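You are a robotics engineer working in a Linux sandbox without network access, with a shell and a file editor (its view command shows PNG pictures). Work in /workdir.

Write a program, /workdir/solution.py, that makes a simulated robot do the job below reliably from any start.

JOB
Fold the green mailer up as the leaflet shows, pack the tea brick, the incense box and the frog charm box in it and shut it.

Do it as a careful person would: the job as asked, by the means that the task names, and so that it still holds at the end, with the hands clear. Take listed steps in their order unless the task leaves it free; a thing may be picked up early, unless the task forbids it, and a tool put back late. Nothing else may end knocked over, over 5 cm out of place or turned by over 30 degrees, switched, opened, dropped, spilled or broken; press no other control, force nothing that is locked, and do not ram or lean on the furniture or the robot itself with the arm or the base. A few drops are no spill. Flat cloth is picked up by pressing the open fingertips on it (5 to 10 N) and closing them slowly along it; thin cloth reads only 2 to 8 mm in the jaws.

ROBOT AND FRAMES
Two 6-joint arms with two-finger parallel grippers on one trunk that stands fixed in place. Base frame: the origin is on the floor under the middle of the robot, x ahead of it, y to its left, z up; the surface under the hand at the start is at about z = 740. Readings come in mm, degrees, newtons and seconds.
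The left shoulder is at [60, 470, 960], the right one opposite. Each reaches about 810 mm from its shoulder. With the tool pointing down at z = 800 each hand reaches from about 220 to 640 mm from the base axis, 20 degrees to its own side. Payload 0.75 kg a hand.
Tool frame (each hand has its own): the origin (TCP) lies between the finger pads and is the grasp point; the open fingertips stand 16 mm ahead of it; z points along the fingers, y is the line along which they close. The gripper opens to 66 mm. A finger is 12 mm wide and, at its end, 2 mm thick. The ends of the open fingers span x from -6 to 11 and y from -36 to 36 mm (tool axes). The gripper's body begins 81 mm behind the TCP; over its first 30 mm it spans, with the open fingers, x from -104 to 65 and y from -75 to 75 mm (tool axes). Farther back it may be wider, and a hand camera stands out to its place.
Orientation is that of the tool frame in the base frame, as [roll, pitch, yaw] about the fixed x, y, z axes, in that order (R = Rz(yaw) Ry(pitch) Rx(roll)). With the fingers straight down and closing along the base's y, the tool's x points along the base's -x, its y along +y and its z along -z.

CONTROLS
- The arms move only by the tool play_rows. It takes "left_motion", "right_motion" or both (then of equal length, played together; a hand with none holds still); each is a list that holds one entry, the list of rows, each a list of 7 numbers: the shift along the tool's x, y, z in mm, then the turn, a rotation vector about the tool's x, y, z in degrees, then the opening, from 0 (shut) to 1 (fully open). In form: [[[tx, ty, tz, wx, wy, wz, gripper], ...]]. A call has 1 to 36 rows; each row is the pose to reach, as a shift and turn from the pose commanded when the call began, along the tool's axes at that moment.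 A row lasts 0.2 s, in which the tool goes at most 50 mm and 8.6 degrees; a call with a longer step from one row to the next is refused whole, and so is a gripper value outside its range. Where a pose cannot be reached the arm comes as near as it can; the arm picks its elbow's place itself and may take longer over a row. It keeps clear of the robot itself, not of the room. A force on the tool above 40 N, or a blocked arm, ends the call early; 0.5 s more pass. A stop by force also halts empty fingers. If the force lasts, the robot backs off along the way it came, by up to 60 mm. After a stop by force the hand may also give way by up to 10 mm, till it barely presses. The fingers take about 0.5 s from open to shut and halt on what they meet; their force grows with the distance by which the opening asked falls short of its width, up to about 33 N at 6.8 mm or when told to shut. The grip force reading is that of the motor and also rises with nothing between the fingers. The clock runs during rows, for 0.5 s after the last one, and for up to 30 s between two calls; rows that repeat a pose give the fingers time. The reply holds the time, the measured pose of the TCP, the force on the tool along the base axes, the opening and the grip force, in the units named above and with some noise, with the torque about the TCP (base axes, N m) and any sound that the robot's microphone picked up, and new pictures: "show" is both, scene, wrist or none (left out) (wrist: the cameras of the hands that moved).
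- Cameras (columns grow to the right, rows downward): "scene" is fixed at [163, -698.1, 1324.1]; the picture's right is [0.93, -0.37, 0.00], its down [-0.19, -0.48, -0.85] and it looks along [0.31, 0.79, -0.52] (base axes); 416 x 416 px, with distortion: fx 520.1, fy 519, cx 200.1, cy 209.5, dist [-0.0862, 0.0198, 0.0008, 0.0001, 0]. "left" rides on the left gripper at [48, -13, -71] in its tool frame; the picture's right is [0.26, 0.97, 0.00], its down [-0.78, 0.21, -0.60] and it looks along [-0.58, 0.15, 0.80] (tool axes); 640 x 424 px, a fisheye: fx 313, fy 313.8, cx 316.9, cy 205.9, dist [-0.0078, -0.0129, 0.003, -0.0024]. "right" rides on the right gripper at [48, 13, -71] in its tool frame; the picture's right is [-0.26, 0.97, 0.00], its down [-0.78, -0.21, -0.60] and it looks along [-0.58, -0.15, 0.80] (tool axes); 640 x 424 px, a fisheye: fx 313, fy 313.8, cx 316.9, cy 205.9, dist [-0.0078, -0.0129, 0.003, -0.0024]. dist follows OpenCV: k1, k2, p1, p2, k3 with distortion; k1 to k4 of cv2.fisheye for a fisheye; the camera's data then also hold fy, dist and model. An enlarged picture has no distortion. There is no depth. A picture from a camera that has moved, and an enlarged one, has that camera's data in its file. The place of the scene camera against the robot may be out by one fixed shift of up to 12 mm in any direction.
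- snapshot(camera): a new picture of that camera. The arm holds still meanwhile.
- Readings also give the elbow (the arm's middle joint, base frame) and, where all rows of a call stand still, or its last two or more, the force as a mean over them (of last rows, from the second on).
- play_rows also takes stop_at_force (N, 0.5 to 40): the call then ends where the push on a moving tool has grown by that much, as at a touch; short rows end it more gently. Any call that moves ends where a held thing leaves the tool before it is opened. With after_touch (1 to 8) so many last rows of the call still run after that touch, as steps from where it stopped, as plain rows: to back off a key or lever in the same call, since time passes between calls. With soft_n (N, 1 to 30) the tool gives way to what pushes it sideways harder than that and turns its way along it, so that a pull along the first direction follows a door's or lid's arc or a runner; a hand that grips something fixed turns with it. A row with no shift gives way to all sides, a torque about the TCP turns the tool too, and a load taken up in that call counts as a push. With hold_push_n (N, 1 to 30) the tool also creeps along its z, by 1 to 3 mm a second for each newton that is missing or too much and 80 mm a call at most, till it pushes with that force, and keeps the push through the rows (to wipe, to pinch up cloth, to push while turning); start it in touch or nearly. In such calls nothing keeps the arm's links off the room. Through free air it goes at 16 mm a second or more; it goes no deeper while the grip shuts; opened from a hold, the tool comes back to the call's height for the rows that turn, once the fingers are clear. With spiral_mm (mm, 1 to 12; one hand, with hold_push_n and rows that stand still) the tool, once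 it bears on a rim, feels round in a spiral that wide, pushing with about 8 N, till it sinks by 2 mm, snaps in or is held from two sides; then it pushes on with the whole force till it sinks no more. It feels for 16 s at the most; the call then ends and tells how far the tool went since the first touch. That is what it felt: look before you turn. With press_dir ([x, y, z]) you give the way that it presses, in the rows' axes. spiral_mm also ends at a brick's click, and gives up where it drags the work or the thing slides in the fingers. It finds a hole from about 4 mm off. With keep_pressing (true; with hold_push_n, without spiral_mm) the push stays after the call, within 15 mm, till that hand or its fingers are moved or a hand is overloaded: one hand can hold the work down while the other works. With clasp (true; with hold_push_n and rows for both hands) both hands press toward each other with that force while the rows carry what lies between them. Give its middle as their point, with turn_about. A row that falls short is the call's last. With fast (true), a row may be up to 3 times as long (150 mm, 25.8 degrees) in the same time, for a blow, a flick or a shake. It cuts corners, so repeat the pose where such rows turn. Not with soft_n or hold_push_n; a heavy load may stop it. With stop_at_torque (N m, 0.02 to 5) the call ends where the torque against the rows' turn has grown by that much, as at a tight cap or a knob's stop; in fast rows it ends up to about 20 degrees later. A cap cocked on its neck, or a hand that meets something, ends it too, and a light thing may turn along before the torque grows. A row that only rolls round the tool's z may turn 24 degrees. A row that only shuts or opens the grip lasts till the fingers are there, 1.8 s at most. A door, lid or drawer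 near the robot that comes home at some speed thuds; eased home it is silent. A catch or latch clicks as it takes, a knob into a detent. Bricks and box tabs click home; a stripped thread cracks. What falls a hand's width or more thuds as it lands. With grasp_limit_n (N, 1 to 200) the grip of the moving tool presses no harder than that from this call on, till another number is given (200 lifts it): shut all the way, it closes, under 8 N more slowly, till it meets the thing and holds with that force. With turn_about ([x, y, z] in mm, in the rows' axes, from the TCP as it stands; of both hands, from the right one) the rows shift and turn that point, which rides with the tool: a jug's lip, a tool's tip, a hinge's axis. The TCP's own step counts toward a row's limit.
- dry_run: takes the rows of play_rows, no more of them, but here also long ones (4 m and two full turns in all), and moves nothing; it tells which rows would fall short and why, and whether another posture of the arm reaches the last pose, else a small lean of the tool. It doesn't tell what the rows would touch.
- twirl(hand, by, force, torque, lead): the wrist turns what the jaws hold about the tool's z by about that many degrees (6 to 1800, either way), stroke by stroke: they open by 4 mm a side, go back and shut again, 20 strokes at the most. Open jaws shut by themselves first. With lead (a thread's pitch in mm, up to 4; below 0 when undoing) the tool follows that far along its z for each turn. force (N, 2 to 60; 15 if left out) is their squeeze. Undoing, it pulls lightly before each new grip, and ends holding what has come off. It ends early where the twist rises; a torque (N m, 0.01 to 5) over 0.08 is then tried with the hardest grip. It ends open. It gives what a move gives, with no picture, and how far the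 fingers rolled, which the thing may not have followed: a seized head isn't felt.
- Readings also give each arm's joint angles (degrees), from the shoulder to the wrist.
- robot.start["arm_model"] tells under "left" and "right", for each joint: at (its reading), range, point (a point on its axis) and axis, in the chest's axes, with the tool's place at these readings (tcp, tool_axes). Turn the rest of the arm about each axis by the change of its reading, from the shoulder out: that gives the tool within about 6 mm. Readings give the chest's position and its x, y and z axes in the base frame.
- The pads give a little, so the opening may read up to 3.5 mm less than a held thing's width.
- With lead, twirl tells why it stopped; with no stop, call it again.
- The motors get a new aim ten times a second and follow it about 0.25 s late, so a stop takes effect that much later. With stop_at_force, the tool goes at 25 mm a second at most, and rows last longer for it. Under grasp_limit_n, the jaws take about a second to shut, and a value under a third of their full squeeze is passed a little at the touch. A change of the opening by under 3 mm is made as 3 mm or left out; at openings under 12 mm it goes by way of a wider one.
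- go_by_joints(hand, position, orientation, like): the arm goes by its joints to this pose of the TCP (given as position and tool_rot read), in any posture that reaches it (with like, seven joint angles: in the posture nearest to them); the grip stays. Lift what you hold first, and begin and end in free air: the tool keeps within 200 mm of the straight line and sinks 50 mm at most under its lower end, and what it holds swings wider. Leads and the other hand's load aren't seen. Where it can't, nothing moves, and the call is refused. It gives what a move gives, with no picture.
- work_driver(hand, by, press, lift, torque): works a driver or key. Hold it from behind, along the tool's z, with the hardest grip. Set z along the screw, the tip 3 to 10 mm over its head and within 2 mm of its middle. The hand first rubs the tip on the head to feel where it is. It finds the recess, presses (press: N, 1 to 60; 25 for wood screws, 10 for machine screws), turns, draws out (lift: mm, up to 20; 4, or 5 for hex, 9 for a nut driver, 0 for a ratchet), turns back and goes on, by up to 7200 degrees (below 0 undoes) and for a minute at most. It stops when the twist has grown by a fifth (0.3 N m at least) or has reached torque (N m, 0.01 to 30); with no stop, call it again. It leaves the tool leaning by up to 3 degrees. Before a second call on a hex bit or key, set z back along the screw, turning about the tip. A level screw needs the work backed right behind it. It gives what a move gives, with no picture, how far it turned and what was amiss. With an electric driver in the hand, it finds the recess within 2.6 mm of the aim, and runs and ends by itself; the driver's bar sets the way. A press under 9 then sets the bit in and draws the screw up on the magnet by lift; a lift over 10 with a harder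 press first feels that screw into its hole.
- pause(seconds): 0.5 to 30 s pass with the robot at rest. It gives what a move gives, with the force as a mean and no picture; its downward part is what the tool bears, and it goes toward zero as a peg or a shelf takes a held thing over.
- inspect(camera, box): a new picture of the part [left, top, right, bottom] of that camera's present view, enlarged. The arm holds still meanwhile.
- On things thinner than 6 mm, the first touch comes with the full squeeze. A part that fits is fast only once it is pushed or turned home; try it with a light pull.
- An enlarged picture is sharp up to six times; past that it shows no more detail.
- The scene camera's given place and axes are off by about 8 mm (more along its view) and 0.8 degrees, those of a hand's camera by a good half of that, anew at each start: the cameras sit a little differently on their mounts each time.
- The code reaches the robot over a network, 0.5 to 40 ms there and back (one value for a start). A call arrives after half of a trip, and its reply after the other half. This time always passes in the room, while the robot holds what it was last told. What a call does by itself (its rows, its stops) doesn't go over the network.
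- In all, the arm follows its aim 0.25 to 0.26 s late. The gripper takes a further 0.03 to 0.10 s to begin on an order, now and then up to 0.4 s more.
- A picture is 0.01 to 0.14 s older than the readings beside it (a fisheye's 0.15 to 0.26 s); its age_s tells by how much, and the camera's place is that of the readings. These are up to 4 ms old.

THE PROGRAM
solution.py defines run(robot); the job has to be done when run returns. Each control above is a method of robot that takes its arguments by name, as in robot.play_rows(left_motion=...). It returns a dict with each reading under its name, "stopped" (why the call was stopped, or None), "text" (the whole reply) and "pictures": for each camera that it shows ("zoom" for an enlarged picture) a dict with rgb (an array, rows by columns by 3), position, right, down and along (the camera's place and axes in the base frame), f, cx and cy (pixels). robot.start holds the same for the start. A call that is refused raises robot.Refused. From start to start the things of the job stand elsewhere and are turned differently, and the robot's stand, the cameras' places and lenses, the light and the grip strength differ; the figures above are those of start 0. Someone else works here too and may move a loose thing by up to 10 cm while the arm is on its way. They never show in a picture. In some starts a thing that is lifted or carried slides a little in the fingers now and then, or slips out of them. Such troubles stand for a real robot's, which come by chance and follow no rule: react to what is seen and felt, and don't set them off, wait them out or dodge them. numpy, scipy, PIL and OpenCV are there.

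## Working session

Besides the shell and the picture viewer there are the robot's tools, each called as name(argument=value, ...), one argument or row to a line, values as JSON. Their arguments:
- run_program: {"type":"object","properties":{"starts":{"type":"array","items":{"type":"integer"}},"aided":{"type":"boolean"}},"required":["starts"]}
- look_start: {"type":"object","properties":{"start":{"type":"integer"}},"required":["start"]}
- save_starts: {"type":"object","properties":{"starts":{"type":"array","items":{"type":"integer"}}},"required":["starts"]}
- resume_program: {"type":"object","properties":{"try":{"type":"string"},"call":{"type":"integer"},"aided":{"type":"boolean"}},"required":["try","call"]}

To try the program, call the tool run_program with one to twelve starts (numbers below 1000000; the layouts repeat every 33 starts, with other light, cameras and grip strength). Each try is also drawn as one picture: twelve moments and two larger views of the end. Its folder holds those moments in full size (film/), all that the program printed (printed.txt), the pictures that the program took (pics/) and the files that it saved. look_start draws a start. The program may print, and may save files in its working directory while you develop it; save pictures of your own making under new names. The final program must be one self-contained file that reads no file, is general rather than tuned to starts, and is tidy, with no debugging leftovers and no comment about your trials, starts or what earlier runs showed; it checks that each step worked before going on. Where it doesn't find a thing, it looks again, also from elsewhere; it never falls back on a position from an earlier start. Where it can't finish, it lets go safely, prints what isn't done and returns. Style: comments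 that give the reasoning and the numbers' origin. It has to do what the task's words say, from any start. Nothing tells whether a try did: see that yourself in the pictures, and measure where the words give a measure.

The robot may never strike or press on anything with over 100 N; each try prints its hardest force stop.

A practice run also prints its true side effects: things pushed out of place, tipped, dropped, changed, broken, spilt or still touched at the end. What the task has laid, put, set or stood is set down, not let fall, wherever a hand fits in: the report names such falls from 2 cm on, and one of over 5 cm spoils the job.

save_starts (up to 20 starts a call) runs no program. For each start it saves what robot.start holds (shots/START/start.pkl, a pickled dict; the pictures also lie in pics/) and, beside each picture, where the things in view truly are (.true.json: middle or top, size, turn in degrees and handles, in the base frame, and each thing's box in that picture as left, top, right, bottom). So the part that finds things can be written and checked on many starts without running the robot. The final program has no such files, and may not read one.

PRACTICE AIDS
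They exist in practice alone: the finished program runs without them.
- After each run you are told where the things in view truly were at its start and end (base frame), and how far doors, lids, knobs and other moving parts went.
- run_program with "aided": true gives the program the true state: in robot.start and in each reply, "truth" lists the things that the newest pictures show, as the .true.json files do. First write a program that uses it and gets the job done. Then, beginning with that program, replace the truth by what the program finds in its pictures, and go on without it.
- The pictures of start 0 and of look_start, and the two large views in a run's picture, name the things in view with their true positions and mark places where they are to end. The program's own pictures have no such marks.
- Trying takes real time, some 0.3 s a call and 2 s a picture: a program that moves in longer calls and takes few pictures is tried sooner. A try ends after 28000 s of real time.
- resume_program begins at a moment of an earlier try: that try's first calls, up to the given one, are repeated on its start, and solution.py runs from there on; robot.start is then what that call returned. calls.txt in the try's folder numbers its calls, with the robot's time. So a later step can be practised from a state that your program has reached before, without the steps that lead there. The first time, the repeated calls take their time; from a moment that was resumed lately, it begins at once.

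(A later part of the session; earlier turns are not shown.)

```bash
cd /workdir; cat > tmp/rect2.py <<'EOF'
import sys; sys.path.insert(0,'/workdir/dev')
from base import *
L=pickle.load(open('/workdir/runs/005_start14/log.pkl','rb'))
c=V(336,28,740); M=rz(7.3)
S=3.0
xr=(-140,300); yr=(-250,250)
X,Y=np.meshgrid(np.arange(xr[1],xr[0],-1/S),np.arange(yr[1],yr[0],-1/S),indexing='ij')
P=np.c_[X.ravel(),Y.ravel(),np.full(X.size,3)]@M.T+c
acc=np.zeros(X.shape+(3,)); W=np.zeros(X.shape)
for d in L:
    if d['tag'] in('part','all'):
        pic=d['pictures']['zoom']
        uv=project(pic,P).astype(np.float32); u=uv[:,0].reshape(X.shape); v=uv[:,1].reshape(X.shape)
        im=cv2.remap(pic['rgb'],u,v,cv2.INTER_CUBIC)
        w=np.clip(np.minimum(np.minimum(u,415-u),np.minimum(v,415-v)),0,40)*(1 if d['tag']=='part' else 1e-3)
        acc+=im*w[...,None]; W+=w
im=(acc/np.maximum(W,1e-9)[...,None]).astype(np.uint8)
Image.fromarray(im).save('/workdir/tmp/blank.png')
EOF
python3 tmp/rect2.py
```

```text
(no output)
```

View /workdir/tmp/blank.png

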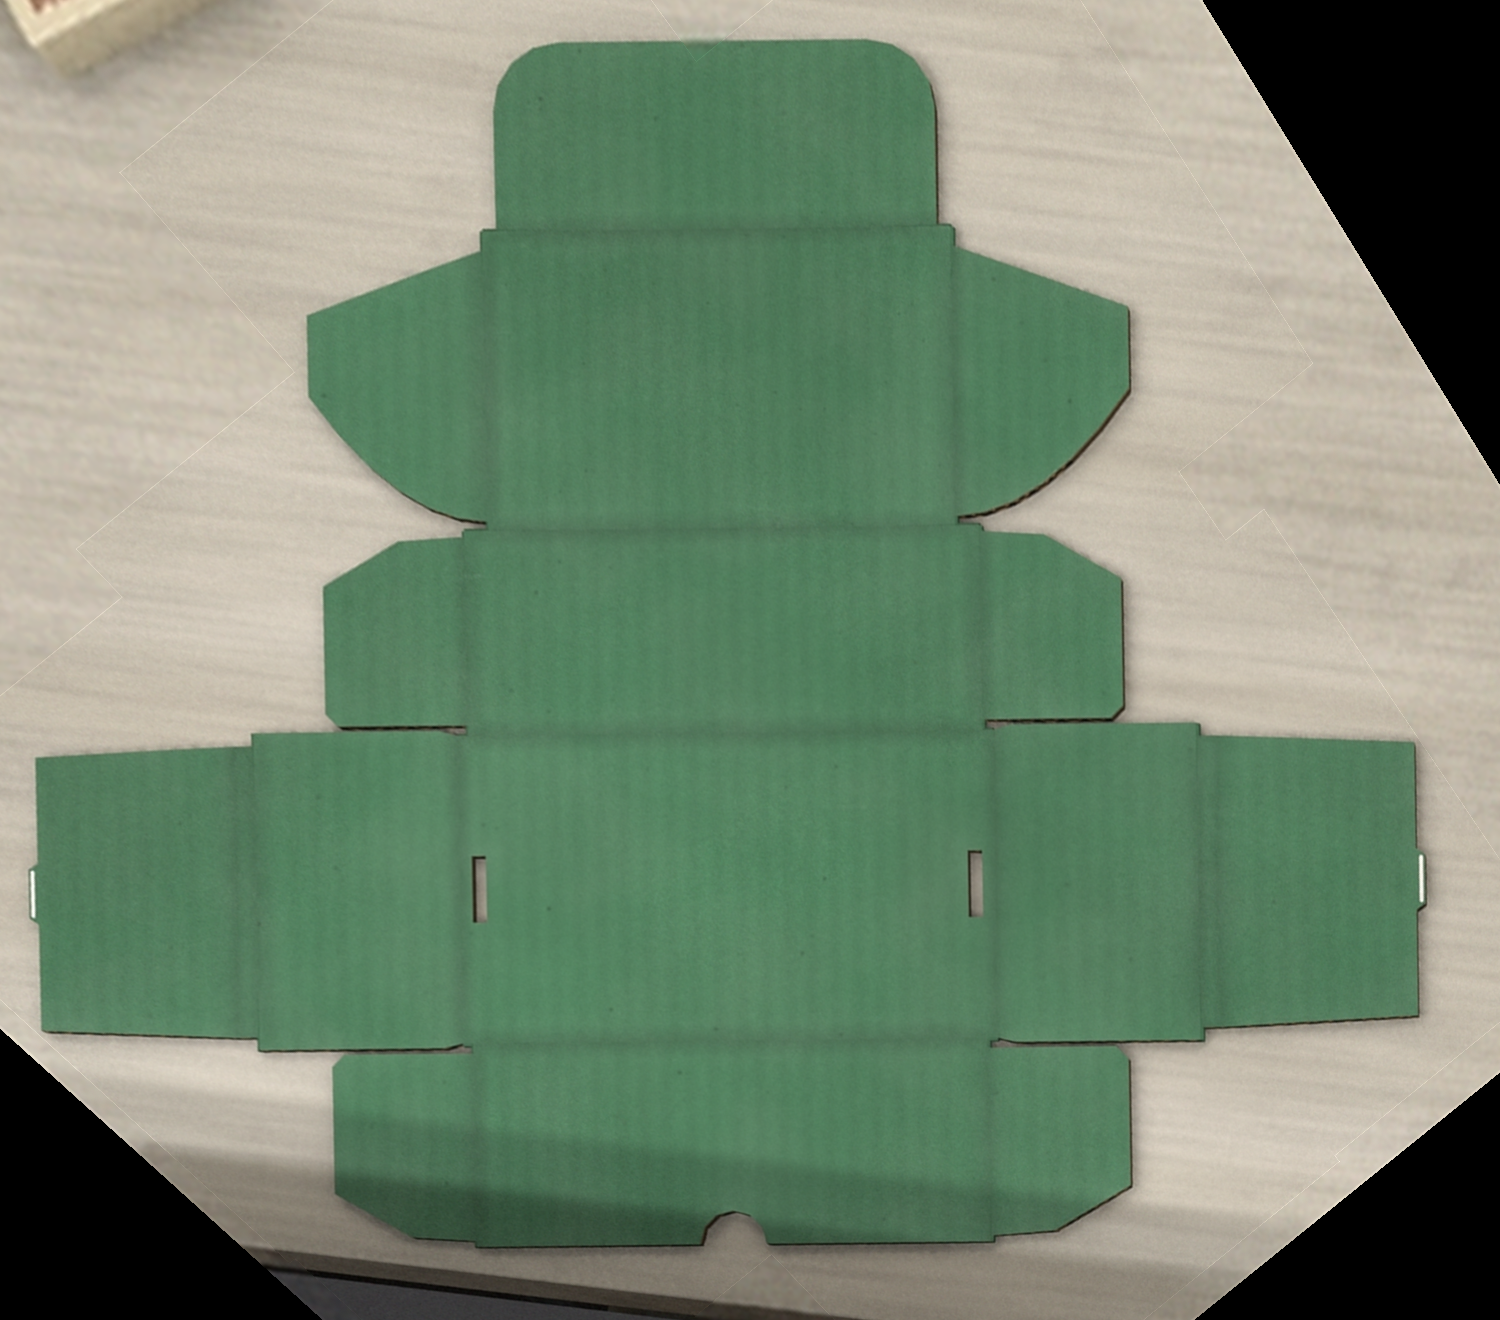

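```bash
cd /workdir; cat > tmp/tmpl.py <<'EOF'
import numpy as np, cv2
from scipy.optimize import least_squares
pairs={'tuck_top':((560,42),(870,39)),'tuck1':((528,52),(900,48)),'tuck2':((503,78),(925,73)),'tuck3':((494,110),(935,105)),'tuck_base':((497,229),(938,224)),
'lid_c':((481,231),(954,225)),'wing0':((480,251),(955,246)),'wing1':((307,316),(1129,306)),'wing2':((308,398),(1130,390)),'wing3':((370,468),(1070,461)),'wing4':((420,505),(1022,499)),'wing5':((465,521),(980,515)),'wing6':((487,524),(958,518)),
'back_c':((463,531),(983,525)),'be0':((462,538),(984,531)),'be1':((398,542),(1043,535)),'be2':((323,587),(1122,580)),'be3':((326,714),(1124,707)),'be4':((338,726),(1113,718)),'be5':((467,727),(988,720)),
'ow_b':((252,734),(1200,724)),'ow_f':((259,1050),(1204,1040)),'iw0':((252,746),(1200,736)),'iw1':((36,758),(1415,743)),'iw2':((42,1031),(1418,1016)),'iw3':((258,1038),(1204,1028)),
'fe3':((333,1066),(1130,1058)),'fe4':((344,1054),(1118,1047)),'fe2':((335,1193),(1132,1186)),'fe1':((413,1238),(1057,1231)),'fe0':((475,1241),(995,1236)),'front_c':((476,1247),(995,1241)),'notch':((703,1244),(768,1244)),
'slot_ob':((473,857),(982,851)),'slot_if':((486,921),(969,916)),'tab_b':((29,870),(1426,855)),'tab_f':((30,917),(1426,904)),
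'cr_base_b':((463,737),(994,730)),'cr_base_f':((466,1043),(997,1037)),'cr_top':((238,890),(1217,880)),'cr_ow':((259,890),(1197,880))}
N=list(pairs); A=np.array([pairs[n] for n in N],float)
def ap(h,p):
    p=(p-[730,885])/3.02; q=np.stack([-p[...,1],-p[...,0]],-1)
    w=1+h[6]*q[...,0]+h[7]*q[...,1]
    return np.stack([(h[0]*q[...,0]+h[1]*q[...,1]+h[2])/w,(h[3]*q[...,0]+h[4]*q[...,1]+h[5])/w],-1)
def res(h):
    Q=ap(h,A); r=[*(Q[:,0,0]-Q[:,1,0]),*(Q[:,0,1]+Q[:,1,1])]
    m=dict(zip(N,np.c_[Q[:,:,0].mean(1),(Q[:,0,1]-Q[:,1,1])/2]))
    for a,b in[('ow_b','ow_f'),('iw1','iw2'),('be2','fe2'),('be3','fe3'),('be1','fe1'),('be0','fe0')]: r+=[2*(m[a][0]+m[b][0]),2*(m[a][1]-m[b][1])]
    r+=[3*(m['cr_base_b'][0]-50.5),3*(m['cr_base_f'][0]+50.5),3*(m['cr_base_b'][1]-88.3),3*(m['cr_top'][1]-162),3*(m['cr_ow'][1]-155.2),(m['lid_c'][0]-216.5),(m['back_c'][0]-117.6)]
    return r
s=least_squares(res,[1,0,0,0,1,0,0,0]); Q=ap(s.x,A); print(np.abs(s.fun).max())
print(', '.join(f"{n}=({q[:,0].mean():.1f},{(q[0,1]-q[1,1])/2:.1f})" for n,q in zip(N,Q)))
EOF
python3 tmp/tmpl.py; python3 dev/sheet.py 2 0 $(ls runs/005_start14/pics/*left.png | tail -4)
```

```text
1.7303631502000627
tuck_top=(277.7,51.1), tuck1=(274.6,61.4), tuck2=(266.3,69.6), tuck3=(255.8,72.8), tuck_base=(216.9,72.8), lid_c=(216.4,78.1), wing0=(209.7,78.4), wing1=(189.2,135.8), wing2=(162.0,135.8), wing3=(138.9,115.7), wing4=(126.6,99.5), wing5=(121.3,85.1), wing6=(120.3,77.9), back_c=(118.0,86.0), be0=(115.9,86.3), be1=(114.6,106.6), be2=(99.8,132.1), be3=(58.1,132.0), be4=(54.3,128.2), be5=(53.8,86.2), ow_b=(52.0,156.9), ow_f=(-52.1,156.6), iw0=(48.0,156.9), iw1=(44.9,228.2), iw2=(-45.0,228.0), iw3=(-48.1,156.7), fe3=(-57.7,132.1), fe4=(-53.9,128.3), fe2=(-99.8,132.1), fe1=(-114.6,106.8), fe0=(-116.0,86.2), front_c=(-117.8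,86.1), notch=(-117.8,10.8), slot_ob=(10.8,84.3), slot_if=(-10.4,80.0), tab_b=(8.0,231.3), tab_f=(-7.8,231.2), cr_base_b=(50.5,87.9), cr_base_f=(-50.5,88.0), cr_top=(0.6,162.1), cr_ow=(0.6,155.3)
```

View /workdir/tmp/s.png

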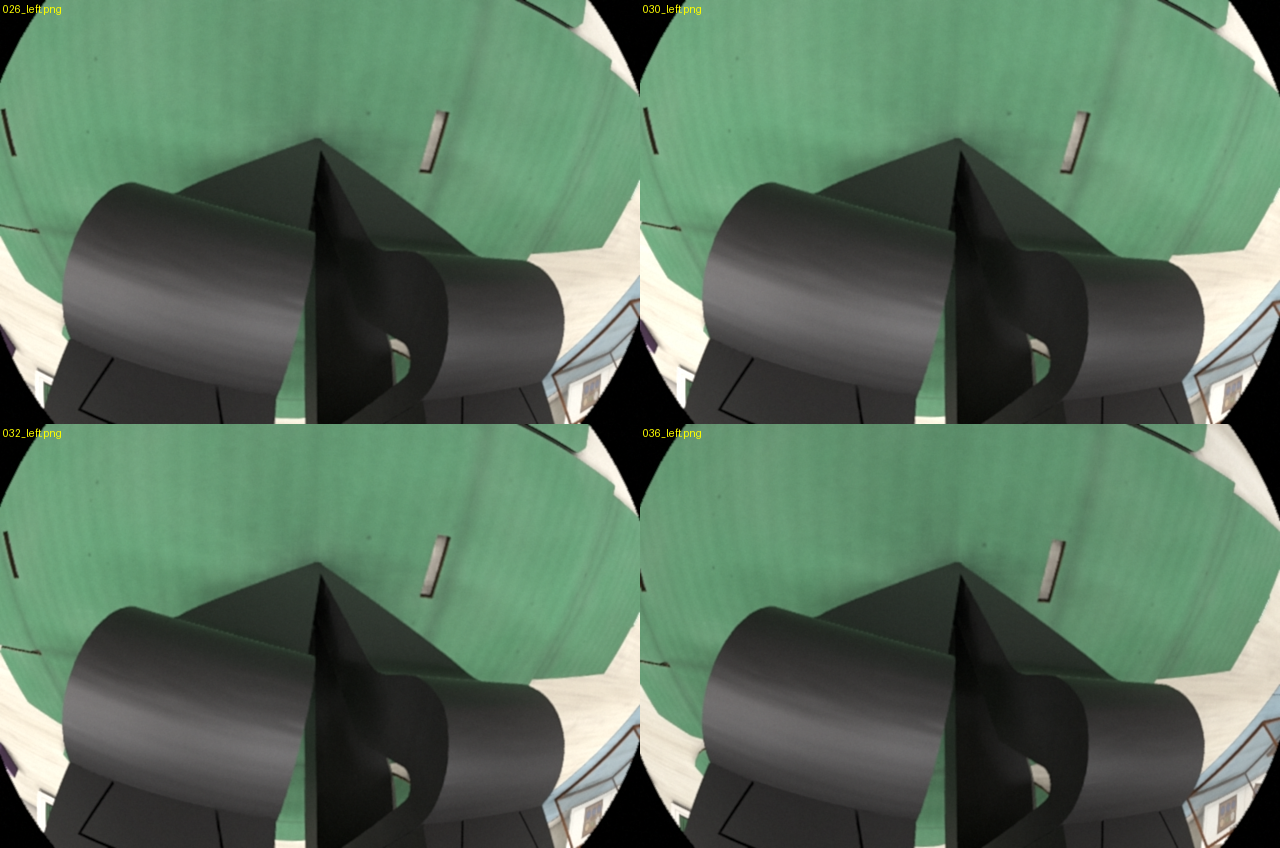

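```bash
cd /workdir/dev; cat > model.py <<'EOF'
from scipy.optimize import least_squares
HALF=[(277.7,51.1),(274.6,61.4),(266.3,69.6),(255.8,72.8),(216.6,72.8),(216.5,78.1),(209.7,78.3),(189.2,135.8),(162,135.8),(138.9,115.7),(126.6,99.5),(121.3,85.1),(120.3,78),None,
 (118,86),(116,86.2),(114.6,106.7),(99.8,132.1),(58,132.1),(54.1,128.2),None,(52,132),(52,156.8),(48,156.8),(45,228.1),(10,228.1),None,(-10,228.1),(-45,228.1),(-48,156.8),(-52,156.8),(-52,132),None,
 (-54.1,128.2),(-58,132.1),(-99.8,132.1),(-114.6,106.7),(-116,86.2),(-117.8,86.1),(-117.8,10.8)]
def outline_samples(step=3.0):
    segs=[((277.7,0),(277.7,51.1))]+[(a,b) for a,b in zip(HALF,HALF[1:]) if a and b]
    P=[];N=[]
    for a,b in segs:
        a=np.array(a);b=np.array(b);L=np.linalg.norm(b-a)
        if L<6: continue
        t=(b-a)/L; n=np.array([t[1],-t[0]])
        for s in np.linspace(2,L-2,max(1,int(L/step))):
            for m in(1,-1): P.append([*(a+t*s)*[1,m],3]); N.append([*(n*[1,m]),0])
    return np.array(P),np.array(N)
def greenness(rgb):
    f=cv2.GaussianBlur(rgb.astype(np.float32),(0,0),0.7)+6
    return 2*f[...,1]/(f[...,0]+f[...,2])-1
def sample(img,uv):
    return cv2.remap(img,uv[...,0].astype(np.float32),uv[...,1].astype(np.float32),cv2.INTER_LINEAR,borderValue=-1)
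def moved(pic,x):
    R=rv(x[3:6]); q=dict(pic); q['position']=pic['position']+x[:3]
    for k in('right','down','along'): q[k]=R@pic[k]
    return q
def fit_cam(pic,c,M,x0=None,spans=(40,25,15,8,5,3,3),extra=None):
    P,N=outline_samples(); P=P@M.T+c; N=N@M.T
    G=greenness(pic['rgb']); B=cv2.GaussianBlur(pic['rgb'].astype(np.float32).mean(2),(0,0),0.7)
    lv=np.median(G[G>0.25]); bg=np.median(B[G>0.25]); x=np.zeros(6) if x0 is None else x0
    for sp in spans:
        q=moved(pic,x); uv=project(q,P); t=project(q,P+np.cross(N,[0,0,1]))-uv; n=np.c_[t[:,1],-t[:,0]]
        n*=np.sign(((project(q,P+N)-uv)*n).sum(1))[:,None]; n/=np.linalg.norm(n,axis=1)[:,None]
        s=np.arange(-sp-3,sp+3.1,0.5); L=uv[:,None]+n[:,None]*s[None,:,None]
        g=sample(G,L); b=sample(B,L)
        cross=(g[:,6:-7]>lv/2)&(g[:,7:-6]<=lv/2)&(g[:,:-13]>lv*0.7)&(g[:,13:]<lv*0.3)&(b[:,13:]>0.55*bg)
        cost=np.where(cross,np.abs(s[6:-7]),1e9); k=cost.argmin(1); ok=cost.min(1)<1e8
        i=np.arange(len(k)); a0=g[i,k+6]; a1=g[i,k+7]; d=s[k+6]+0.5*(a0-lv/2)/np.maximum(a0-a1,1e-6)
        tgt=(uv+n*d[:,None])[ok]
        f=lambda x: np.r_[((project(moved(pic,x),P[ok])-tgt)*n[ok]).sum(1),x[:3]/30,x[3:]/8]
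        r=least_squares(f,x,loss='soft_l1' if sp>8 else 'cauchy',f_scale=max(0.7,sp/6)); x=r.x
    J=r.jac; sd=np.sqrt(np.diag(np.linalg.inv(J.T@J)))
    return x,ok.sum(),np.median(np.abs(r.fun[:-6])),sd
def draw(pic,P,col=(255,0,0),im=None):
    im=pic['rgb'].copy() if im is None else im
    for u,v in project(pic,P):
        if 0<=u<im.shape[1] and 0<=v<im.shape[0]: cv2.circle(im,(int(round(u)),int(round(v))),1,col,-1)
    return im
EOF
cd /workdir; cat > tmp/pnp.py <<'EOF'
import sys; sys.path.insert(0,'/workdir/dev')
exec(open('/workdir/dev/base.py').read()+open('/workdir/dev/model.py').read())
ims=[]
for run,c,M in[('004_start9',V(341,-35,740),rz(1.3)),('005_start14',V(336,28,740),rz(7.3))]:
  L=pickle.load(open(f'/workdir/runs/{run}/log.pkl','rb'))
  for d in L:
    for h,p in (d.get('pictures') or {}).items():
        if h not in HANDS: continue
        x,n,e,sd=fit_cam(p,c,M)
        tp=np.array(d['last'][h+'_position']); R=eul(d['last'][h+'_tool_rot'])
        tip=tp+R[:,2]*16
        true_tip=p['position']+x[:3]+rv(x[3:])@(tip-p['position'])
        print(d['tag'],h,'tcp',tp,'cam',R.T@(p['position']-tp),'dx',x,n,round(e,2),'sd',sd[:3],'tip err',true_tip-tip)
        ims.append(draw(moved(p,x),outline_samples()[0]@M.T+c))
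ims=ims[-6:]
Image.fromarray(np.vstack([np.hstack(ims[:3]),np.hstack(ims[3:6])])).resize((1440,636)).save('/workdir/tmp/s.png')
EOF
python3 tmp/pnp.py
```

```text
start right tcp [ 267.2 -113.7 1066.5] cam [ 46.9  12.3 -71.5] dx [-1.4 -2.9  7.2  0.5  0.9 -0.3] 359 0.28 sd [0.9 1.7 0.8] tip err [-2.8 -2.3  6.4]
start left tcp [ 279.    79.4 1054.2] cam [ 48.4 -13.8 -70.7] dx [1.2 5.8 2.  1.9 1.4 0.1] 345 0.17 sd [0.9 1.3 0.9] tip err [-1.   8.8  1.4]
L0 left tcp [ 328.7   60.4 1003.7] cam [ 48.1 -13.5 -70.6] dx [ 1.6  7.1  4.9  1.4  1.3 -1.2] 345 0.18 sd [0.8 1.  0.5] tip err [-0.4  9.7  5.5]
L1 left tcp [331.7  57.  900.5] cam [ 48.4 -13.5 -70.9] dx [ 1.2  4.5  4.7  1.2  1.7 -0.9] 279 0.18 sd [0.6 0.9 0.4] tip err [-1.4  6.8  5.4]
L2 left tcp [299.9 149.4 870.5] cam [ 48.1 -13.6 -70.6] dx [ 0.1  3.4  5.1  0.9  1.8 -0.6] 191 0.12 sd [0.8 0.8 0.4] tip err [-2.7  5.1  5.7]
L3 left tcp [418.7 148.  902. ] cam [ 48.2 -13.4 -70.9] dx [ 2.2  3.9  5.7  0.9  2.1 -0.7] 196 0.09 sd [0.8 0.5 0.3] tip err [-1.2  5.5  6.3]
L4 left tcp [249.7  58.8 852.2] cam [ 48.3 -13.5 -70.7] dx [ 2.6  5.5 -1.1  2.   1.3  0.3] 257 0.1 sd [0.3 0.5 0.3] tip err [ 0.6  8.8 -1.6]
L5 left tcp [300.3  98.1 892.6] cam [ 47.3 -13.2 -70.5] dx [-1.   5.3 -1.4  0.5  2.  -0.5] 278 0.13 sd [0.3 0.4 0.4] tip err [-3.6  5.6 -3.3]
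L6 left tcp [330.5   2.  903.7] cam [ 48.4 -13.5 -70. ] dx [ 0.2  1.4  1.8  0.6  1.9 -0.9] 305 0.15 sd [0.4 0.6 0.5] tip err [-3.   1.4 -0.2]
start right tcp [ 367.5 -199.5 1033.9] cam [ 48.   11.5 -71.8] dx [  7.8 -10.4   4.5  -0.4   2.9  -0.3] 208 0.18 sd [2.3 1.6 1.6] tip err [  3.2 -11.3   2.3]
start left tcp [332.  123.4 986.8] cam [ 48.9 -12.9 -70.9] dx [10.6 12.1  3.1  2.5  2.  -0.7] 319 0.22 sd [0.7 1.  0.6] tip err [ 7.8 15.4  2.2]
z30 left tcp [338.4  64.8 779. ] cam [ 49.1 -13.  -70.7] dx [ 9.9  7.9  1.3  2.8  1.8 -1. ] 128 0.13 sd [0.3 0.5 0.2] tip err [ 7.4 11.2  0.5]
z15 left tcp [338.2  64.9 763.4] cam [ 49.  -13.  -70.9] dx [ 9.7  7.7  1.2  2.8  1.8 -1.1] 101 0.1 sd [0.5 0.4 0.2] tip err [ 7.2 11.   0.3]
z0 left tcp [338.5  64.9 756.7] cam [ 48.6 -13.  -70.6] dx [ 8.5  8.6  1.3  2.7  1.8 -1.1] 96 0.09 sd [0.4 0.4 0.2] tip err [ 6.  11.8  0.4]
z-10 left tcp [340.2  62.3 756.4] cam [ 48.7 -12.8 -70.9] dx [ 6.8 11.1  1.3  2.8  1.8 -1.1] 88 0.07 sd [0.5 0.4 0.2] tip err [ 4.4 14.3  0.4]
z0 left tcp [340.1  62.  756.6] cam [ 48.7 -12.8 -70.9] dx [ 6.9 11.5  1.1  2.8  1.8 -1.1] 85 0.08 sd [0.5 0.4 0.2] tip err [ 4.4 14.7  0.2]
z30 left tcp [334.   70.2 757.1] cam [ 48.9 -12.8 -70.8] dx [ 9.5  8.5  1.   2.7  1.9 -0.9] 114 0.13 sd [0.4 0.4 0.3] tip err [ 6.9 11.9  0.2]
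```

View /workdir/tmp/s.png

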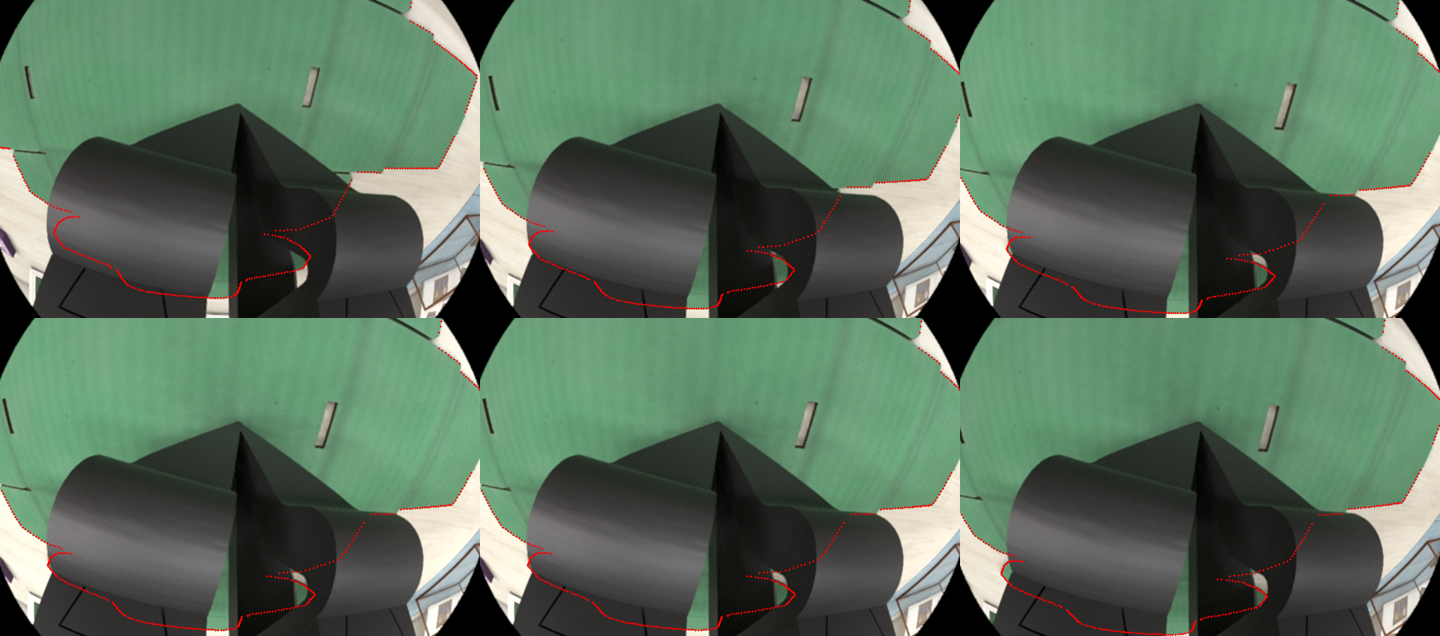

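```bash
cd /workdir/dev; cat > kin.py <<'EOF'
JIDX=[0,1,3,4,5,6]
def skew(a): return np.array([[0,-a[2],a[1]],[a[2],0,-a[0]],[-a[1],a[0],0]])
class Kin:
    def __init__(s,start,h):
        m=start['arm_model'][h]; C=np.array(start['chest axes'],float).T; c=np.array(start['chest position'],float)
        C=np.eye(3); c=V(0,0,960)
        s.at=np.array(m['at'])[JIDX]; s.ax=np.array(m['axis'])[JIDX]@C.T; s.ax/=np.linalg.norm(s.ax,axis=1)[:,None]
        s.pt=np.array(m['point'])[JIDX]@C.T+c; s.rng=np.array(m['range'])[JIDX]
        s.p0=C@np.array(m['tcp'])+c; s.R0=Rot.from_matrix(C@np.array(m['tool_axes']).T).as_matrix()
        s.K=[skew(a) for a in s.ax]; s.K2=[k@k for k in s.K]
    def chain(s,q):
        R=np.eye(3); t=np.zeros(3); A=[];P=[]
        for j in range(6):
            A.append(R@s.ax[j]); P.append(R@s.pt[j]+t)
            a=np.radians(q[j]-s.at[j]); Q=np.eye(3)+np.sin(a)*s.K[j]+(1-np.cos(a))*s.K2[j]
            t=t+R@(s.pt[j]-Q@s.pt[j]); R=R@Q
        return R@s.p0+t,R@s.R0,np.array(A),np.array(P)
    def fk(s,q): return s.chain(q)[:2]
    def jac(s,q):
        p,R,A,P=s.chain(q); return np.vstack([np.cross(A,p-P).T*np.pi/180,A.T])
    def ik(s,p,R,q,it=40):
        q=np.array(q,float)
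        for _ in range(it):
            pc,Rc,A,P=s.chain(q); e=np.r_[p-pc,3*vr(R@Rc.T)]
            if np.abs(e).max()<0.02: break
            J=np.vstack([np.cross(A,pc-P).T*np.pi/180,3*A.T])
            d=np.linalg.solve(J.T@J+0.02*np.eye(6),J.T@e); q=np.clip(q+d/max(1,np.abs(d).max()/20),s.rng[:,0],s.rng[:,1])
        return q,np.abs(e).max()
def joints(r,h): return np.array(r[h+'_joint angles'],float)[JIDX]
def tool(az,tilt,roll=0):
    """fingers point to azimuth az, tilt degrees off straight down; roll 0: they close sideways, fisheye underneath"""
    return rz(az)@ry(-tilt)@DOWN@rz(roll)
EOF
cat > e3.py <<'EOF'
def run(robot):
    g=Rig(robot); rng=np.random.default_rng(1)
    try:
        c,M=g.mailer()
        for h,sg in(('left',1),('right',-1)):
            o='right' if h=='left' else 'left'; K=Kin(robot.start,h)
            g.go(**{o:(V(330,-sg*450,1000),DOWN,1)},tag='park')
            for gr in(0,0.5,1):
                g.go(**{h:[(c+V(30,sg*40,100),DOWN,gr)]*4},tag='grip'); g.snap(h,'grip')
            n=0
            while n<24:
                p=c+V(rng.uniform(-90,110),sg*rng.uniform(-60,160),rng.uniform(50,160))
                az=-sg*rng.uniform(20,130); R=tool(az,rng.uniform(5,55),sg*rng.uniform(-100,100))
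                q,e=K.ik(p,R,joints(g.last,h))
                cam=p+R@V(48,-13*sg,-71); al=R@V(-.58,.15*sg,.8); d=c+V(50,0,0)-cam
                if e>0.1 or q[2]<25 or q[4]<15 or q[4]>115 or al@d/np.linalg.norm(d)<0.85 or (p-200*R[:,2])[0]<230: continue
                g.go(**{h:(p,R,1)},tag='mv',v=30,w=7); g.go(**{h:[(p,R,1)]*2},tag='hold'); g.snap(h,'cal'); n+=1
            g.go(**{h:(c+V(0,sg*150,200),DOWN,1)},tag='mv')
    finally: g.save()
EOF
./mk.sh kin.py e3.py
```

```text
(no output)
```

run_program(
  starts=[14,9],
  aided=true,
)

```text
start 14: the program ran to its end; ended at 201 s after 160 calls; force stops 0; side effects: none; picture: runs/006_start14/film.png
truly, at the start (base frame, mm): green mailer middle [336.0, 28.0, 741.0], turned -83.0 degrees; tea brick middle [613.0, 257.0, 748.0], turned -56.0 degrees; green mailer inside top [340.0, 29.0, 743.0], turned -83.0 degrees; incense box middle [611.0, -247.0, 748.0], turned 165.0 degrees; frog charm box middle [409.0, -309.0, 748.0], turned 163.0 degrees; green mailer left outer wall middle [320.0, 149.0, 741.0], turned to -0.0 degrees (shut 90.0, open 0.0); green mailer left wall top middle [316.0, 186.0, 741.0], turned to -0.0 degrees (shut 90.0, open 0.0); green mailer left back ear middle [404.0, 145.0, 741.0], turned to 0.0 degrees (shut 90.0, open 0.0); green mailer left inner wall middle [311.0, 221.0, 741.0], turned to -0.0 degrees (shut 90.0, open 0.0); green mailer left front ear middle [240.0, 124.0, 741.0], turned to -0.0 degrees (shut 90.0, open 0.0); green mailer back wall middle [420.0, 39.0, 741.0], turned to -0.0 degrees (shut 90.0, open 0.0); green mailer front wall middle [253.0, 17.0, 741.0], turned to 0.0 degrees (shut 90.0, open 0.0); green mailer left lid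 wing middle [487.0, 150.0, 741.0], turned to 0.0 degrees (shut 90.0, open 0.0); green mailer right inner wall middle [361.0, -165.0, 741.0], turned to -0.0 degrees (shut 90.0, open 0.0); green mailer right wall top middle [357.0, -129.0, 741.0], turned to -0.0 degrees (shut 90.0, open 0.0); green mailer lid middle [501.0, 50.0, 741.0], turned to -0.0 degrees (shut 90.0, open 0.0)
truly, at the end (base frame, mm): green mailer middle [336.0, 28.0, 741.0], turned -83.0 degrees; tea brick middle [613.0, 257.0, 748.0], turned -56.0 degrees; green mailer inside top [340.0, 29.0, 743.0], turned -83.0 degrees; incense box middle [611.0, -247.0, 748.0], turned 165.0 degrees; frog charm box middle [409.0, -309.0, 748.0], turned 163.0 degrees; green mailer right wall top middle [357.0, -129.0, 741.0], turned to -0.0 degrees (shut 90.0, open 0.0); green mailer right outer wall middle [352.0, -93.0, 741.0], turned to -0.0 degrees (shut 90.0, open 0.0); green mailer right inner wall middle [361.0, -165.0, 741.0], turned to -0.0 degrees (shut 90.0, open 0.0); green mailer right front ear middle [268.0, -89.0, 741.0], turned to -0.0 degrees (shut 90.0, open 0.0); green mailer right back ear middle [432.0, -68.0, 741.0], turned to 0.0 degrees (shut 90.0, open 0.0); green mailer front wall middle [253.0, 17.0, 741.0], turned to 0.0 degrees (shut 90.0, open 0.0); white mug lid middle [345.0, 490.0, 755.0], turned -90.0 degrees; green mailer back wall middle [420.0, 39.0, 741.0], turned to -0.0 degrees (shut 90.0, open 0.0); green mailer right lid wing middle [514.0, -51.0, 741.0], turned to 0.0 degrees (shut 90.0, open 0.0); steel infuser middle [345.0, 580.0, 760.0], turned -90.0 degrees; clear cover middle [490.0, 565.0, 796.0], turned -90.0 degrees
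truly, parts that move: green mailer left outer wall turns from 90 (shut) to 0 (open) degrees: -0 at the start, -0 to -0 on the way, -0 at the end; green mailer left wall top turns from 90 (shut) to 0 (open) degrees: -0 at the start, -0 to -0 on the way, -0 at the end; green mailer left back ear turns from 90 (shut) to 0 (open) degrees: 0 at the start, 0 to 0 on the way, 0 at the end; green mailer left inner wall turns from 90 (shut) to 0 (open) degrees: -0 at the start, -0 to -0 on the way, -0 at the end; green mailer left front ear turns from 90 (shut) to 0 (open) degrees: -0 at the start, -0 to -0 on the way, -0 at the end; green mailer back wall turns from 90 (shut) to 0 (open) degrees: -0 at the start, -0 to -0 on the way, -0 at the end; green mailer front wall turns from 90 (shut) to 0 (open) degrees: 0 at the start, 0 to 0 on the way, 0 at the end; green mailer left lid wing turns from 90 (shut) to 0 (open) degrees: 0 at the start, 0 to 0 on the way, 0 at the end

start 9: the program ran to its end; ended at 208 s after 160 calls; force stops 0; side effects: none; picture: runs/006_start9/film.png
truly, at the start (base frame, mm): green mailer middle [341.0, -35.0, 741.0], turned -89.0 degrees; tea brick middle [485.0, 315.0, 748.0], turned 140.0 degrees; green mailer inside top [345.0, -35.0, 743.0], turned -89.0 degrees; incense box middle [612.0, -179.0, 748.0], turned 156.0 degrees; frog charm box middle [458.0, -210.0, 748.0], turned -148.0 degrees; green mailer left front ear middle [256.0, 70.0, 741.0], turned to -0.0 degrees (shut 90.0, open 0.0); green mailer left outer wall middle [338.0, 87.0, 741.0], turned to -0.0 degrees (shut 90.0, open 0.0); green mailer left wall top middle [337.0, 124.0, 741.0], turned to -0.0 degrees (shut 90.0, open 0.0);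 green mailer left inner wall middle [336.0, 160.0, 741.0], turned to -0.0 degrees (shut 90.0, open 0.0); green mailer right front ear middle [261.0, -144.0, 741.0], turned to -0.0 degrees (shut 90.0, open 0.0); green mailer front wall middle [257.0, -37.0, 741.0], turned to -0.0 degrees (shut 90.0, open 0.0); green mailer right outer wall middle [344.0, -157.0, 741.0], turned to -0.0 degrees (shut 90.0, open 0.0); green mailer left back ear middle [421.0, 74.0, 741.0], turned to 0.0 degrees (shut 90.0, open 0.0); green mailer right wall top middle [345.0, -194.0, 741.0], turned to -0.0 degrees (shut 90.0, open 0.0); green mailer right inner wall middle [346.0, -230.0, 741.0], turned to -0.0 degrees (shut 90.0, open 0.0); green mailer right back ear middle [426.0, -140.0, 741.0], turned to 0.0 degrees (shut 90.0, open 0.0)
truly, at the end (base frame, mm): green mailer middle [341.0, -35.0, 741.0], turned -89.0 degrees; tea brick middle [485.0, 315.0, 748.0], turned 140.0 degrees; green mailer inside top [345.0, -35.0, 743.0], turned -89.0 degrees; incense box middle [612.0, -179.0, 748.0], turned 156.0 degrees; frog charm box middle [458.0, -210.0, 748.0], turned -148.0 degrees; green mailer right wall top middle [345.0, -194.0, 741.0], turned to -0.0 degrees (shut 90.0, open 0.0); green mailer right outer wall middle [344.0, -157.0, 741.0], turned to -0.0 degrees (shut 90.0, open 0.0); green mailer right inner wall middle [346.0, -230.0, 741.0], turned to -0.0 degrees (shut 90.0, open 0.0); green mailer right front ear middle [261.0, -144.0, 741.0], turned to -0.0 degrees (shut 90.0, open 0.0); green mailer right back ear middle [426.0, -140.0, 741.0], turned to 0.0 degrees (shut 90.0, open 0.0); green mailer front wall middle [257.0, -37.0, 741.0], turned to -0.0 degrees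 (shut 90.0, open 0.0); green mailer right lid wing middle [509.0, -132.0, 741.0], turned to 0.0 degrees (shut 90.0, open 0.0); green mailer back wall middle [425.0, -33.0, 741.0], turned to -0.0 degrees (shut 90.0, open 0.0); green mailer lid middle [508.0, -31.0, 741.0], turned to -0.0 degrees (shut 90.0, open 0.0); small yellow cup middle [410.0, -450.0, 759.0], turned -90.0 degrees; clear cover middle [540.0, 615.0, 796.0], turned -90.0 degrees
truly, parts that move: green mailer left front ear turns from 90 (shut) to 0 (open) degrees: -0 at the start, -0 to -0 on the way, -0 at the end; green mailer left outer wall turns from 90 (shut) to 0 (open) degrees: -0 at the start, -0 to -0 on the way, -0 at the end; green mailer left wall top turns from 90 (shut) to 0 (open) degrees: -0 at the start, -0 to -0 on the way, -0 at the end; green mailer left inner wall turns from 90 (shut) to 0 (open) degrees: -0 at the start, -0 to -0 on the way, -0 at the end; green mailer right front ear turns from 90 (shut) to 0 (open) degrees: -0 at the start, -0 to -0 on the way, -0 at the end; green mailer front wall turns from 90 (shut) to 0 (open) degrees: -0 at the start, -0 to -0 on the way, -0 at the end; green mailer right outer wall turns from 90 (shut) to 0 (open) degrees: -0 at the start, -0 to -0 on the way, -0 at the end; green mailer left back ear turns from 90 (shut) to 0 (open) degrees: 0 at the start, 0 to 0 on the way, 0 at the end
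```

```bash
cd /workdir; cat > dev/env.py <<'EOF'
import sys; sys.path.insert(0,'/workdir/dev')
for _f in('base','model','kin'): exec(open(f'/workdir/dev/{_f}.py').read())
def load(run): return pickle.load(open(f'/workdir/runs/{run}/log.pkl','rb'))
EOF
cat > tmp/cal.py <<'EOF'
exec(open('/workdir/dev/env.py').read())
out={}
for run,c,M in[('006_start9',V(341,-35,740),rz(1.3)),('006_start14',V(336,28,740),rz(7.3))]:
  L=load(run)
  for h in HANDS:
    K=Kin(L[0],h); D=[]; E=[]; qprev=joints(L[0],h); fkerr=[]
    for d in L:
        if d['tag']=='hold' and np.abs(joints(d,h)-qprev).max()>5:
            q=joints(d,h); qc,e=K.ik(d['cmd'][h][0],d['cmd'][h][1],q); E.append(np.r_[qc-q,q-qprev,q]); qprev=q
            fkerr.append(K.fk(q)[0]-d[h+'_position'])
        p=(d.get('pictures') or {}).get(h)
        if p is None: continue
        x,n,e,sd=fit_cam(p,c,M)
        if n>120 and e<0.4: D.append((joints(d['last'],h),p,x,sd,d['last']))
    E=np.array(E); out[run,h]=(K,D,E)
    print(run,h,len(D),'fk err',np.abs(fkerr).mean(0))
    for j in range(6):
        up=E[:,6+j]>4; dn=E[:,6+j]<-4
        print(' j',j,'up %.2f±%.2f dn %.2f±%.2f'%(E[up,j].mean(),E[up,j].std(),E[dn,j].mean(),E[dn,j].std()),end=';')
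    print()
pickle.dump({k:v[1:] for k,v in out.items()},open('tmp/cal.pkl','wb'))
EOF
python3 tmp/cal.py
```

```text
006_start9 left 28 fk err [0.3 0.2 0.3]
 j 0 up 0.12±0.16 dn -0.08±0.28; j 1 up 0.17±0.74 dn -1.35±0.44; j 2 up 0.37±0.46 dn 0.02±0.89; j 3 up -0.09±0.60 dn -0.14±0.15; j 4 up -0.10±0.41 dn -0.07±0.37; j 5 up 0.20±0.35 dn -0.21±0.41;
006_start9 right 28 fk err [0.2 0.2 0.2]
 j 0 up 0.14±0.16 dn -0.15±0.32; j 1 up 0.18±0.46 dn -0.85±0.56; j 2 up 0.39±0.41 dn -0.35±0.33; j 3 up 0.01±0.60 dn -0.37±0.32; j 4 up 0.13±0.19 dn -0.24±0.18; j 5 up 0.16±0.37 dn -0.12±0.58;
006_start14 left 28 fk err [0.3 0.2 0.2]
 j 0 up 0.10±0.15 dn -0.09±0.25; j 1 up 0.49±0.46 dn -1.10±0.24; j 2 up 0.30±0.20 dn -0.38±0.30; j 3 up 0.02±0.53 dn -0.08±0.24; j 4 up 0.04±0.24 dn -0.04±0.36; j 5 up 0.17±0.32 dn -0.14±0.40;
006_start14 right 28 fk err [0.2 0.2 0.3]
 j 0 up 0.10±0.11 dn -0.09±0.19; j 1 up 0.52±0.69 dn -1.08±0.67; j 2 up 0.11±0.37 dn -0.34±0.36; j 3 up 0.64±0.32 dn 0.40±0.33; j 4 up 0.04±0.30 dn 0.03±0.29; j 5 up -0.15±0.44 dn -0.48±0.44;
```

```bash
cd /workdir; cat > tmp/cal2.py <<'EOF'
exec(open('/workdir/dev/env.py').read())
np.set_printoptions(precision=2)
O=pickle.load(open('tmp/cal.pkl','rb'))
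for (run,h),(D,E) in O.items():
    L=load(run); K=Kin(L[0],h)
    p0,R0=L[0]['cmd'][h][:2]
    H=[]; prev=L[0]
    for d in L:
        if d['tag']=='hold' and np.abs(joints(d,h)-joints(prev,h)).max()>5:
            # direction of each joint's last motion
            (pa,Ra,_),(pb,Rb,_)=prev['cmd'][h],d['cmd'][h]
            q=joints(d,h); qb,_=K.ik(pb,Rb,q); qa,_=K.ik(pb+(pa-pb)*.25,Rb@rv(vr(Rb.T@Ra)*.25),qb)
            H.append((q,np.array(d[h+'_position']),eul(d[h+'_tool_rot']),pb,Rb,np.tanh((qb-qa)/1.0),np.linalg.inv(K.jac(q)))); prev=d
    H=H[1:]
    def res(x):
        Q=rv(x[3:6]); r=[]
        for q,p,R,pb,Rb,sg,Ji in H:
            e=Ji@np.r_[p0+x[:3]+Q@(pb-p0)-p,vr(Q@Rb@R.T)]
            r.append(e-x[6:12]*sg-np.r_[0,x[12:14],0,0,0])
        return np.ravel(r)
    s=least_squares(res,np.zeros(14),loss='soft_l1',f_scale=.2)
    print(run,h,'init off',s.x[:6],'down off',vr(DOWN@R0.T),'\n  band',s.x[6:12],'bias',s.x[12:],'rms',s.fun.reshape(-1,6).std(0))
    # kinematic error
    def tau(q):
        p,R,A,P=K.chain(q); w=P[4]; pts=[(P[1]+P[2])/2,(P[2]+w)/2,p-130*R[:,2]]; m=[.8,.8,.9]; fr=[1,2,5]
        return np.array([sum(mm*9.81e-3*(A[j]@np.cross(pp-P[j],[0,0,-1])) for pp,mm,f in zip(pts,m,fr) if j<=f) for j in range(6)])
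    TA=[tau(d[0]) for d in D]
    def res2(x,mode):
        r=[]
        for (q,pic,xx,sd,last),ta in zip(D,TA):
            p,R=K.fk(q); dq=x[:6]+(x[18:24]*ta if mode else 0); pt,Rt=K.fk(q+dq)
            cam=R.T@(pic['position']-np.array(last[h+'_position'])); 
            Rr=eul(last[h+'_tool_rot']); cam=Rr.T@(pic['position']-np.array(last[h+'_position']))
            pred=pt+(np.array(last[h+'_position'])-p)+Rt@(cam+x[6:9])+x[12:15]; dR=Rt@rv(x[9:12])@R.T
            r.append(np.r_[pred-(pic['position']+xx[:3]),4*(vr(dR)-xx[3:])])
        return np.r_[np.ravel(r),x[:6]/2,x[6:9]/5,x[9:12]/.5,x[12:15]/1,x[18:24]/.5]
    for mode in(0,1):
        s=least_squares(res2,np.zeros(24),args=(mode,),loss='soft_l1')
        print('  mode',mode,'dq',s.x[:6],'cam',s.x[6:12],'base',s.x[12:15],'flex',s.x[18:],'rms',s.fun[:6*len(D)].reshape(-1,6).std(0))
EOF
python3 tmp/cal2.py
```

```text
006_start9 left init off [-0.11 -0.23  8.02 -0.94 -0.57  0.09] down off [-0.6 -0.4  0. ] 
  band [0.17 1.21 0.59 0.08 0.23 0.16] bias [-1.34 -0.42] rms [0.14 0.62 0.32 0.31 0.24 0.33]
  mode 0 dq [-0.1  -0.25  0.26  0.51  2.31  0.07] cam [ 3.72 -2.47  2.93 -0.14 -0.2   0.01] base [ 9.02  1.71 -0.16] flex [0. 0. 0. 0. 0. 0.] rms [0.36 0.58 0.76 0.38 0.26 0.32]
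  mode 1 dq [-0.11 -0.42  0.59  0.51  2.35  0.06] cam [ 3.69 -2.45  2.93 -0.15 -0.2   0.01] base [ 8.85  1.76 -0.26] flex [ 0.    0.02 -0.11 -0.15 -0.02 -0.  ] rms [0.37 0.59 0.67 0.4  0.25 0.32]
006_start9 right init off [ 0.72  0.81  3.91  0.58 -0.34 -0.08] down off [ 0.5 -0.3 -0.2] 
  band [0.17 0.93 0.44 0.26 0.22 0.17] bias [-0.82 -0.37] rms [0.21 0.39 0.33 0.46 0.2  0.52]
  mode 0 dq [-0.34 -0.09 -0.27  0.88  1.25 -0.06] cam [ 1.93  0.67 -2.28 -0.79 -0.28 -0.  ] base [ 0.78 -0.01 -1.29] flex [0. 0. 0. 0. 0. 0.] rms [0.55 0.62 0.76 0.38 0.31 0.36]
  mode 1 dq [-0.37 -0.19  0.28  0.94  1.33 -0.11] cam [ 1.77  0.61 -2.1  -0.72 -0.29 -0.01] base [ 0.38 -0.37 -1.16] flex [ 0.    0.03 -0.22 -0.04 -0.14  0.  ] rms [0.5  0.58 0.58 0.36 0.28 0.38]
006_start14 left init off [-0.94  0.7   7.7  -0.69 -0.54  0.02] down off [-0.6 -0.4  0.1] 
  band [0.18 0.98 0.43 0.14 0.17 0.11] bias [-1.47  0.24] rms [0.09 0.51 0.18 0.24 0.22 0.31]
  mode 0 dq [ 0.34 -0.36  0.06 -0.16  3.36 -0.49] cam [-3.27  2.28  2.46 -0.1   0.18  0.01] base [13.3   0.7  -0.22] flex [0. 0. 0. 0. 0. 0.] rms [0.62 0.78 0.79 0.94 0.33 0.48]
  mode 1 dq [ 0.3  -0.6   0.83 -0.1   3.51 -0.53] cam [-3.39  2.38  3.03 -0.15  0.15  0.01] base [12.83  1.02 -0.12] flex [-0.    0.04 -0.3   0.22 -0.02 -0.  ] rms [0.4  0.81 0.62 0.91 0.37 0.53]
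006_start14 right init off [ 0.07  0.2   6.4   0.43 -0.77  0.14] down off [ 0.4 -0.4 -0.1] 
  band [0.13 1.27 0.39 0.19 0.28 0.2 ] bias [-1.23 -0.3 ] rms [0.1  0.68 0.28 0.26 0.2  0.38]
  mode 0 dq [-0.32 -0.35 -0.    1.47  2.6  -0.27] cam [-0.42 -4.35  3.55 -0.24 -0.28  0.03] base [ 8.63 -1.41 -1.05] flex [0. 0. 0. 0. 0. 0.] rms [0.97 0.61 1.   0.72 0.47 0.42]
  mode 1 dq [-0.37 -0.15  0.48  1.53  2.7  -0.34] cam [-0.65 -4.37  3.62 -0.18 -0.29  0.02] base [ 7.64 -2.16 -0.48] flex [-0.    0.01 -0.24 -0.06 -0.26  0.  ] rms [0.86 0.56 0.81 0.74 0.5  0.47]
```

```bash
cd /workdir; cat > tmp/cal3.py <<'EOF'
exec(open('/workdir/dev/env.py').read())
import matplotlib; matplotlib.use('Agg'); import matplotlib.pyplot as plt
np.set_printoptions(precision=2)
fig,ax=plt.subplots(2,6,figsize=(18,6))
for run,hs in(('006_start9',HANDS),('006_start14',HANDS),('005_start14',['left'])):
  for h in hs:
    L=load(run); K=Kin(L[0],h); p0,R0=L[0]['cmd'][h][:2]; Q=DOWN@R0.T
    H=[]
    for d in L:
        if h+'_position' in d and d['tag'] in('hold',''):
            q=joints(d,h); p=np.array(d[h+'_position']); R=eul(d[h+'_tool_rot']); J=K.jac(q); pb,Rb,_=d['cmd'][h]
            e=np.linalg.solve(J,np.r_[p0+V(0,0,7)+Q@(pb-p0)-p,vr(Q@Rb@R.T)])
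            tau=(J[:3].T@np.array(d[h+'_wrist_force']))*180/np.pi/1000+J[3:].T@np.array(d[h+'_ft_torque'])
            w=K.chain(q)[3][4]
            H.append(np.r_[e,tau,np.linalg.norm((w-K.pt[1])[:2])])
    H=np.array(H)
    for j in range(6): ax[0,j].plot(H[:,j],H[:,6+j],'.'); ax[1,j].plot(H[:,12],H[:,j],'.')
plt.tight_layout(); plt.savefig('tmp/s.png',dpi=90)
EOF
python3 tmp/cal3.py 2>&1 | tail -1
```

```text
ModuleNotFoundError: No module named 'matplotlib'
```

```bash
cd /workdir; cat >> dev/env.py <<'EOF'
def scatter(panels,cols,out='/workdir/tmp/s.png',size=260):
    ims=[]
    for title,series in panels:
        im=np.full((size,size,3),255,np.uint8); X=np.concatenate([s[0] for s in series]); Y=np.concatenate([s[1] for s in series])
        x0,x1,y0,y1=X.min(),X.max()+1e-9,Y.min(),Y.max()+1e-9
        f=lambda x,y:(int(10+(size-20)*(x-x0)/(x1-x0)),int(size-22-(size-44)*(y-y0)/(y1-y0)))
        cv2.line(im,f(x0,0),f(x1,0),(200,200,200)); cv2.line(im,f(0,y0),f(0,y1),(200,200,200))
        for s,c in zip(series,[(255,0,0),(0,150,0),(0,0,255),(200,150,0),(0,0,0),(200,0,200)]*3):
            for x,y in zip(*s): cv2.circle(im,f(x,y),2,c,-1)
        cv2.putText(im,f'{title} y {y0:.2f}..{y1:.2f}',(3,13),0,.42,(0,0,0)); cv2.putText(im,f'x {x0:.2f}..{x1:.2f}',(3,size-5),0,.42,(0,0,0)); cv2.rectangle(im,(0,0),(size-1,size-1),(0,0,0)); ims.append(im)
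    while len(ims)%cols: ims.append(ims[0]*0)
    Image.fromarray(np.vstack([np.hstack(ims[i:i+cols]) for i in range(0,len(ims),cols)])).save(out)
EOF
sed -i '/matplotlib/d; /^fig/c\A=[]' tmp/cal3.py; sed -i 's/^    for j in range(6): ax.*/    A.append(H)/; /^plt/d' tmp/cal3.py; cat >> tmp/cal3.py <<'EOF'
scatter([(f'tau/lead {j}',[(H[:,j],H[:,6+j]) for H in A]) for j in range(6)]+[(f'tau/reach {j}',[(H[:,12],H[:,6+j]) for H in A[:4]]) for j in range(6)],6)
EOF
python3 tmp/cal3.py
```

```text
(no output)
```

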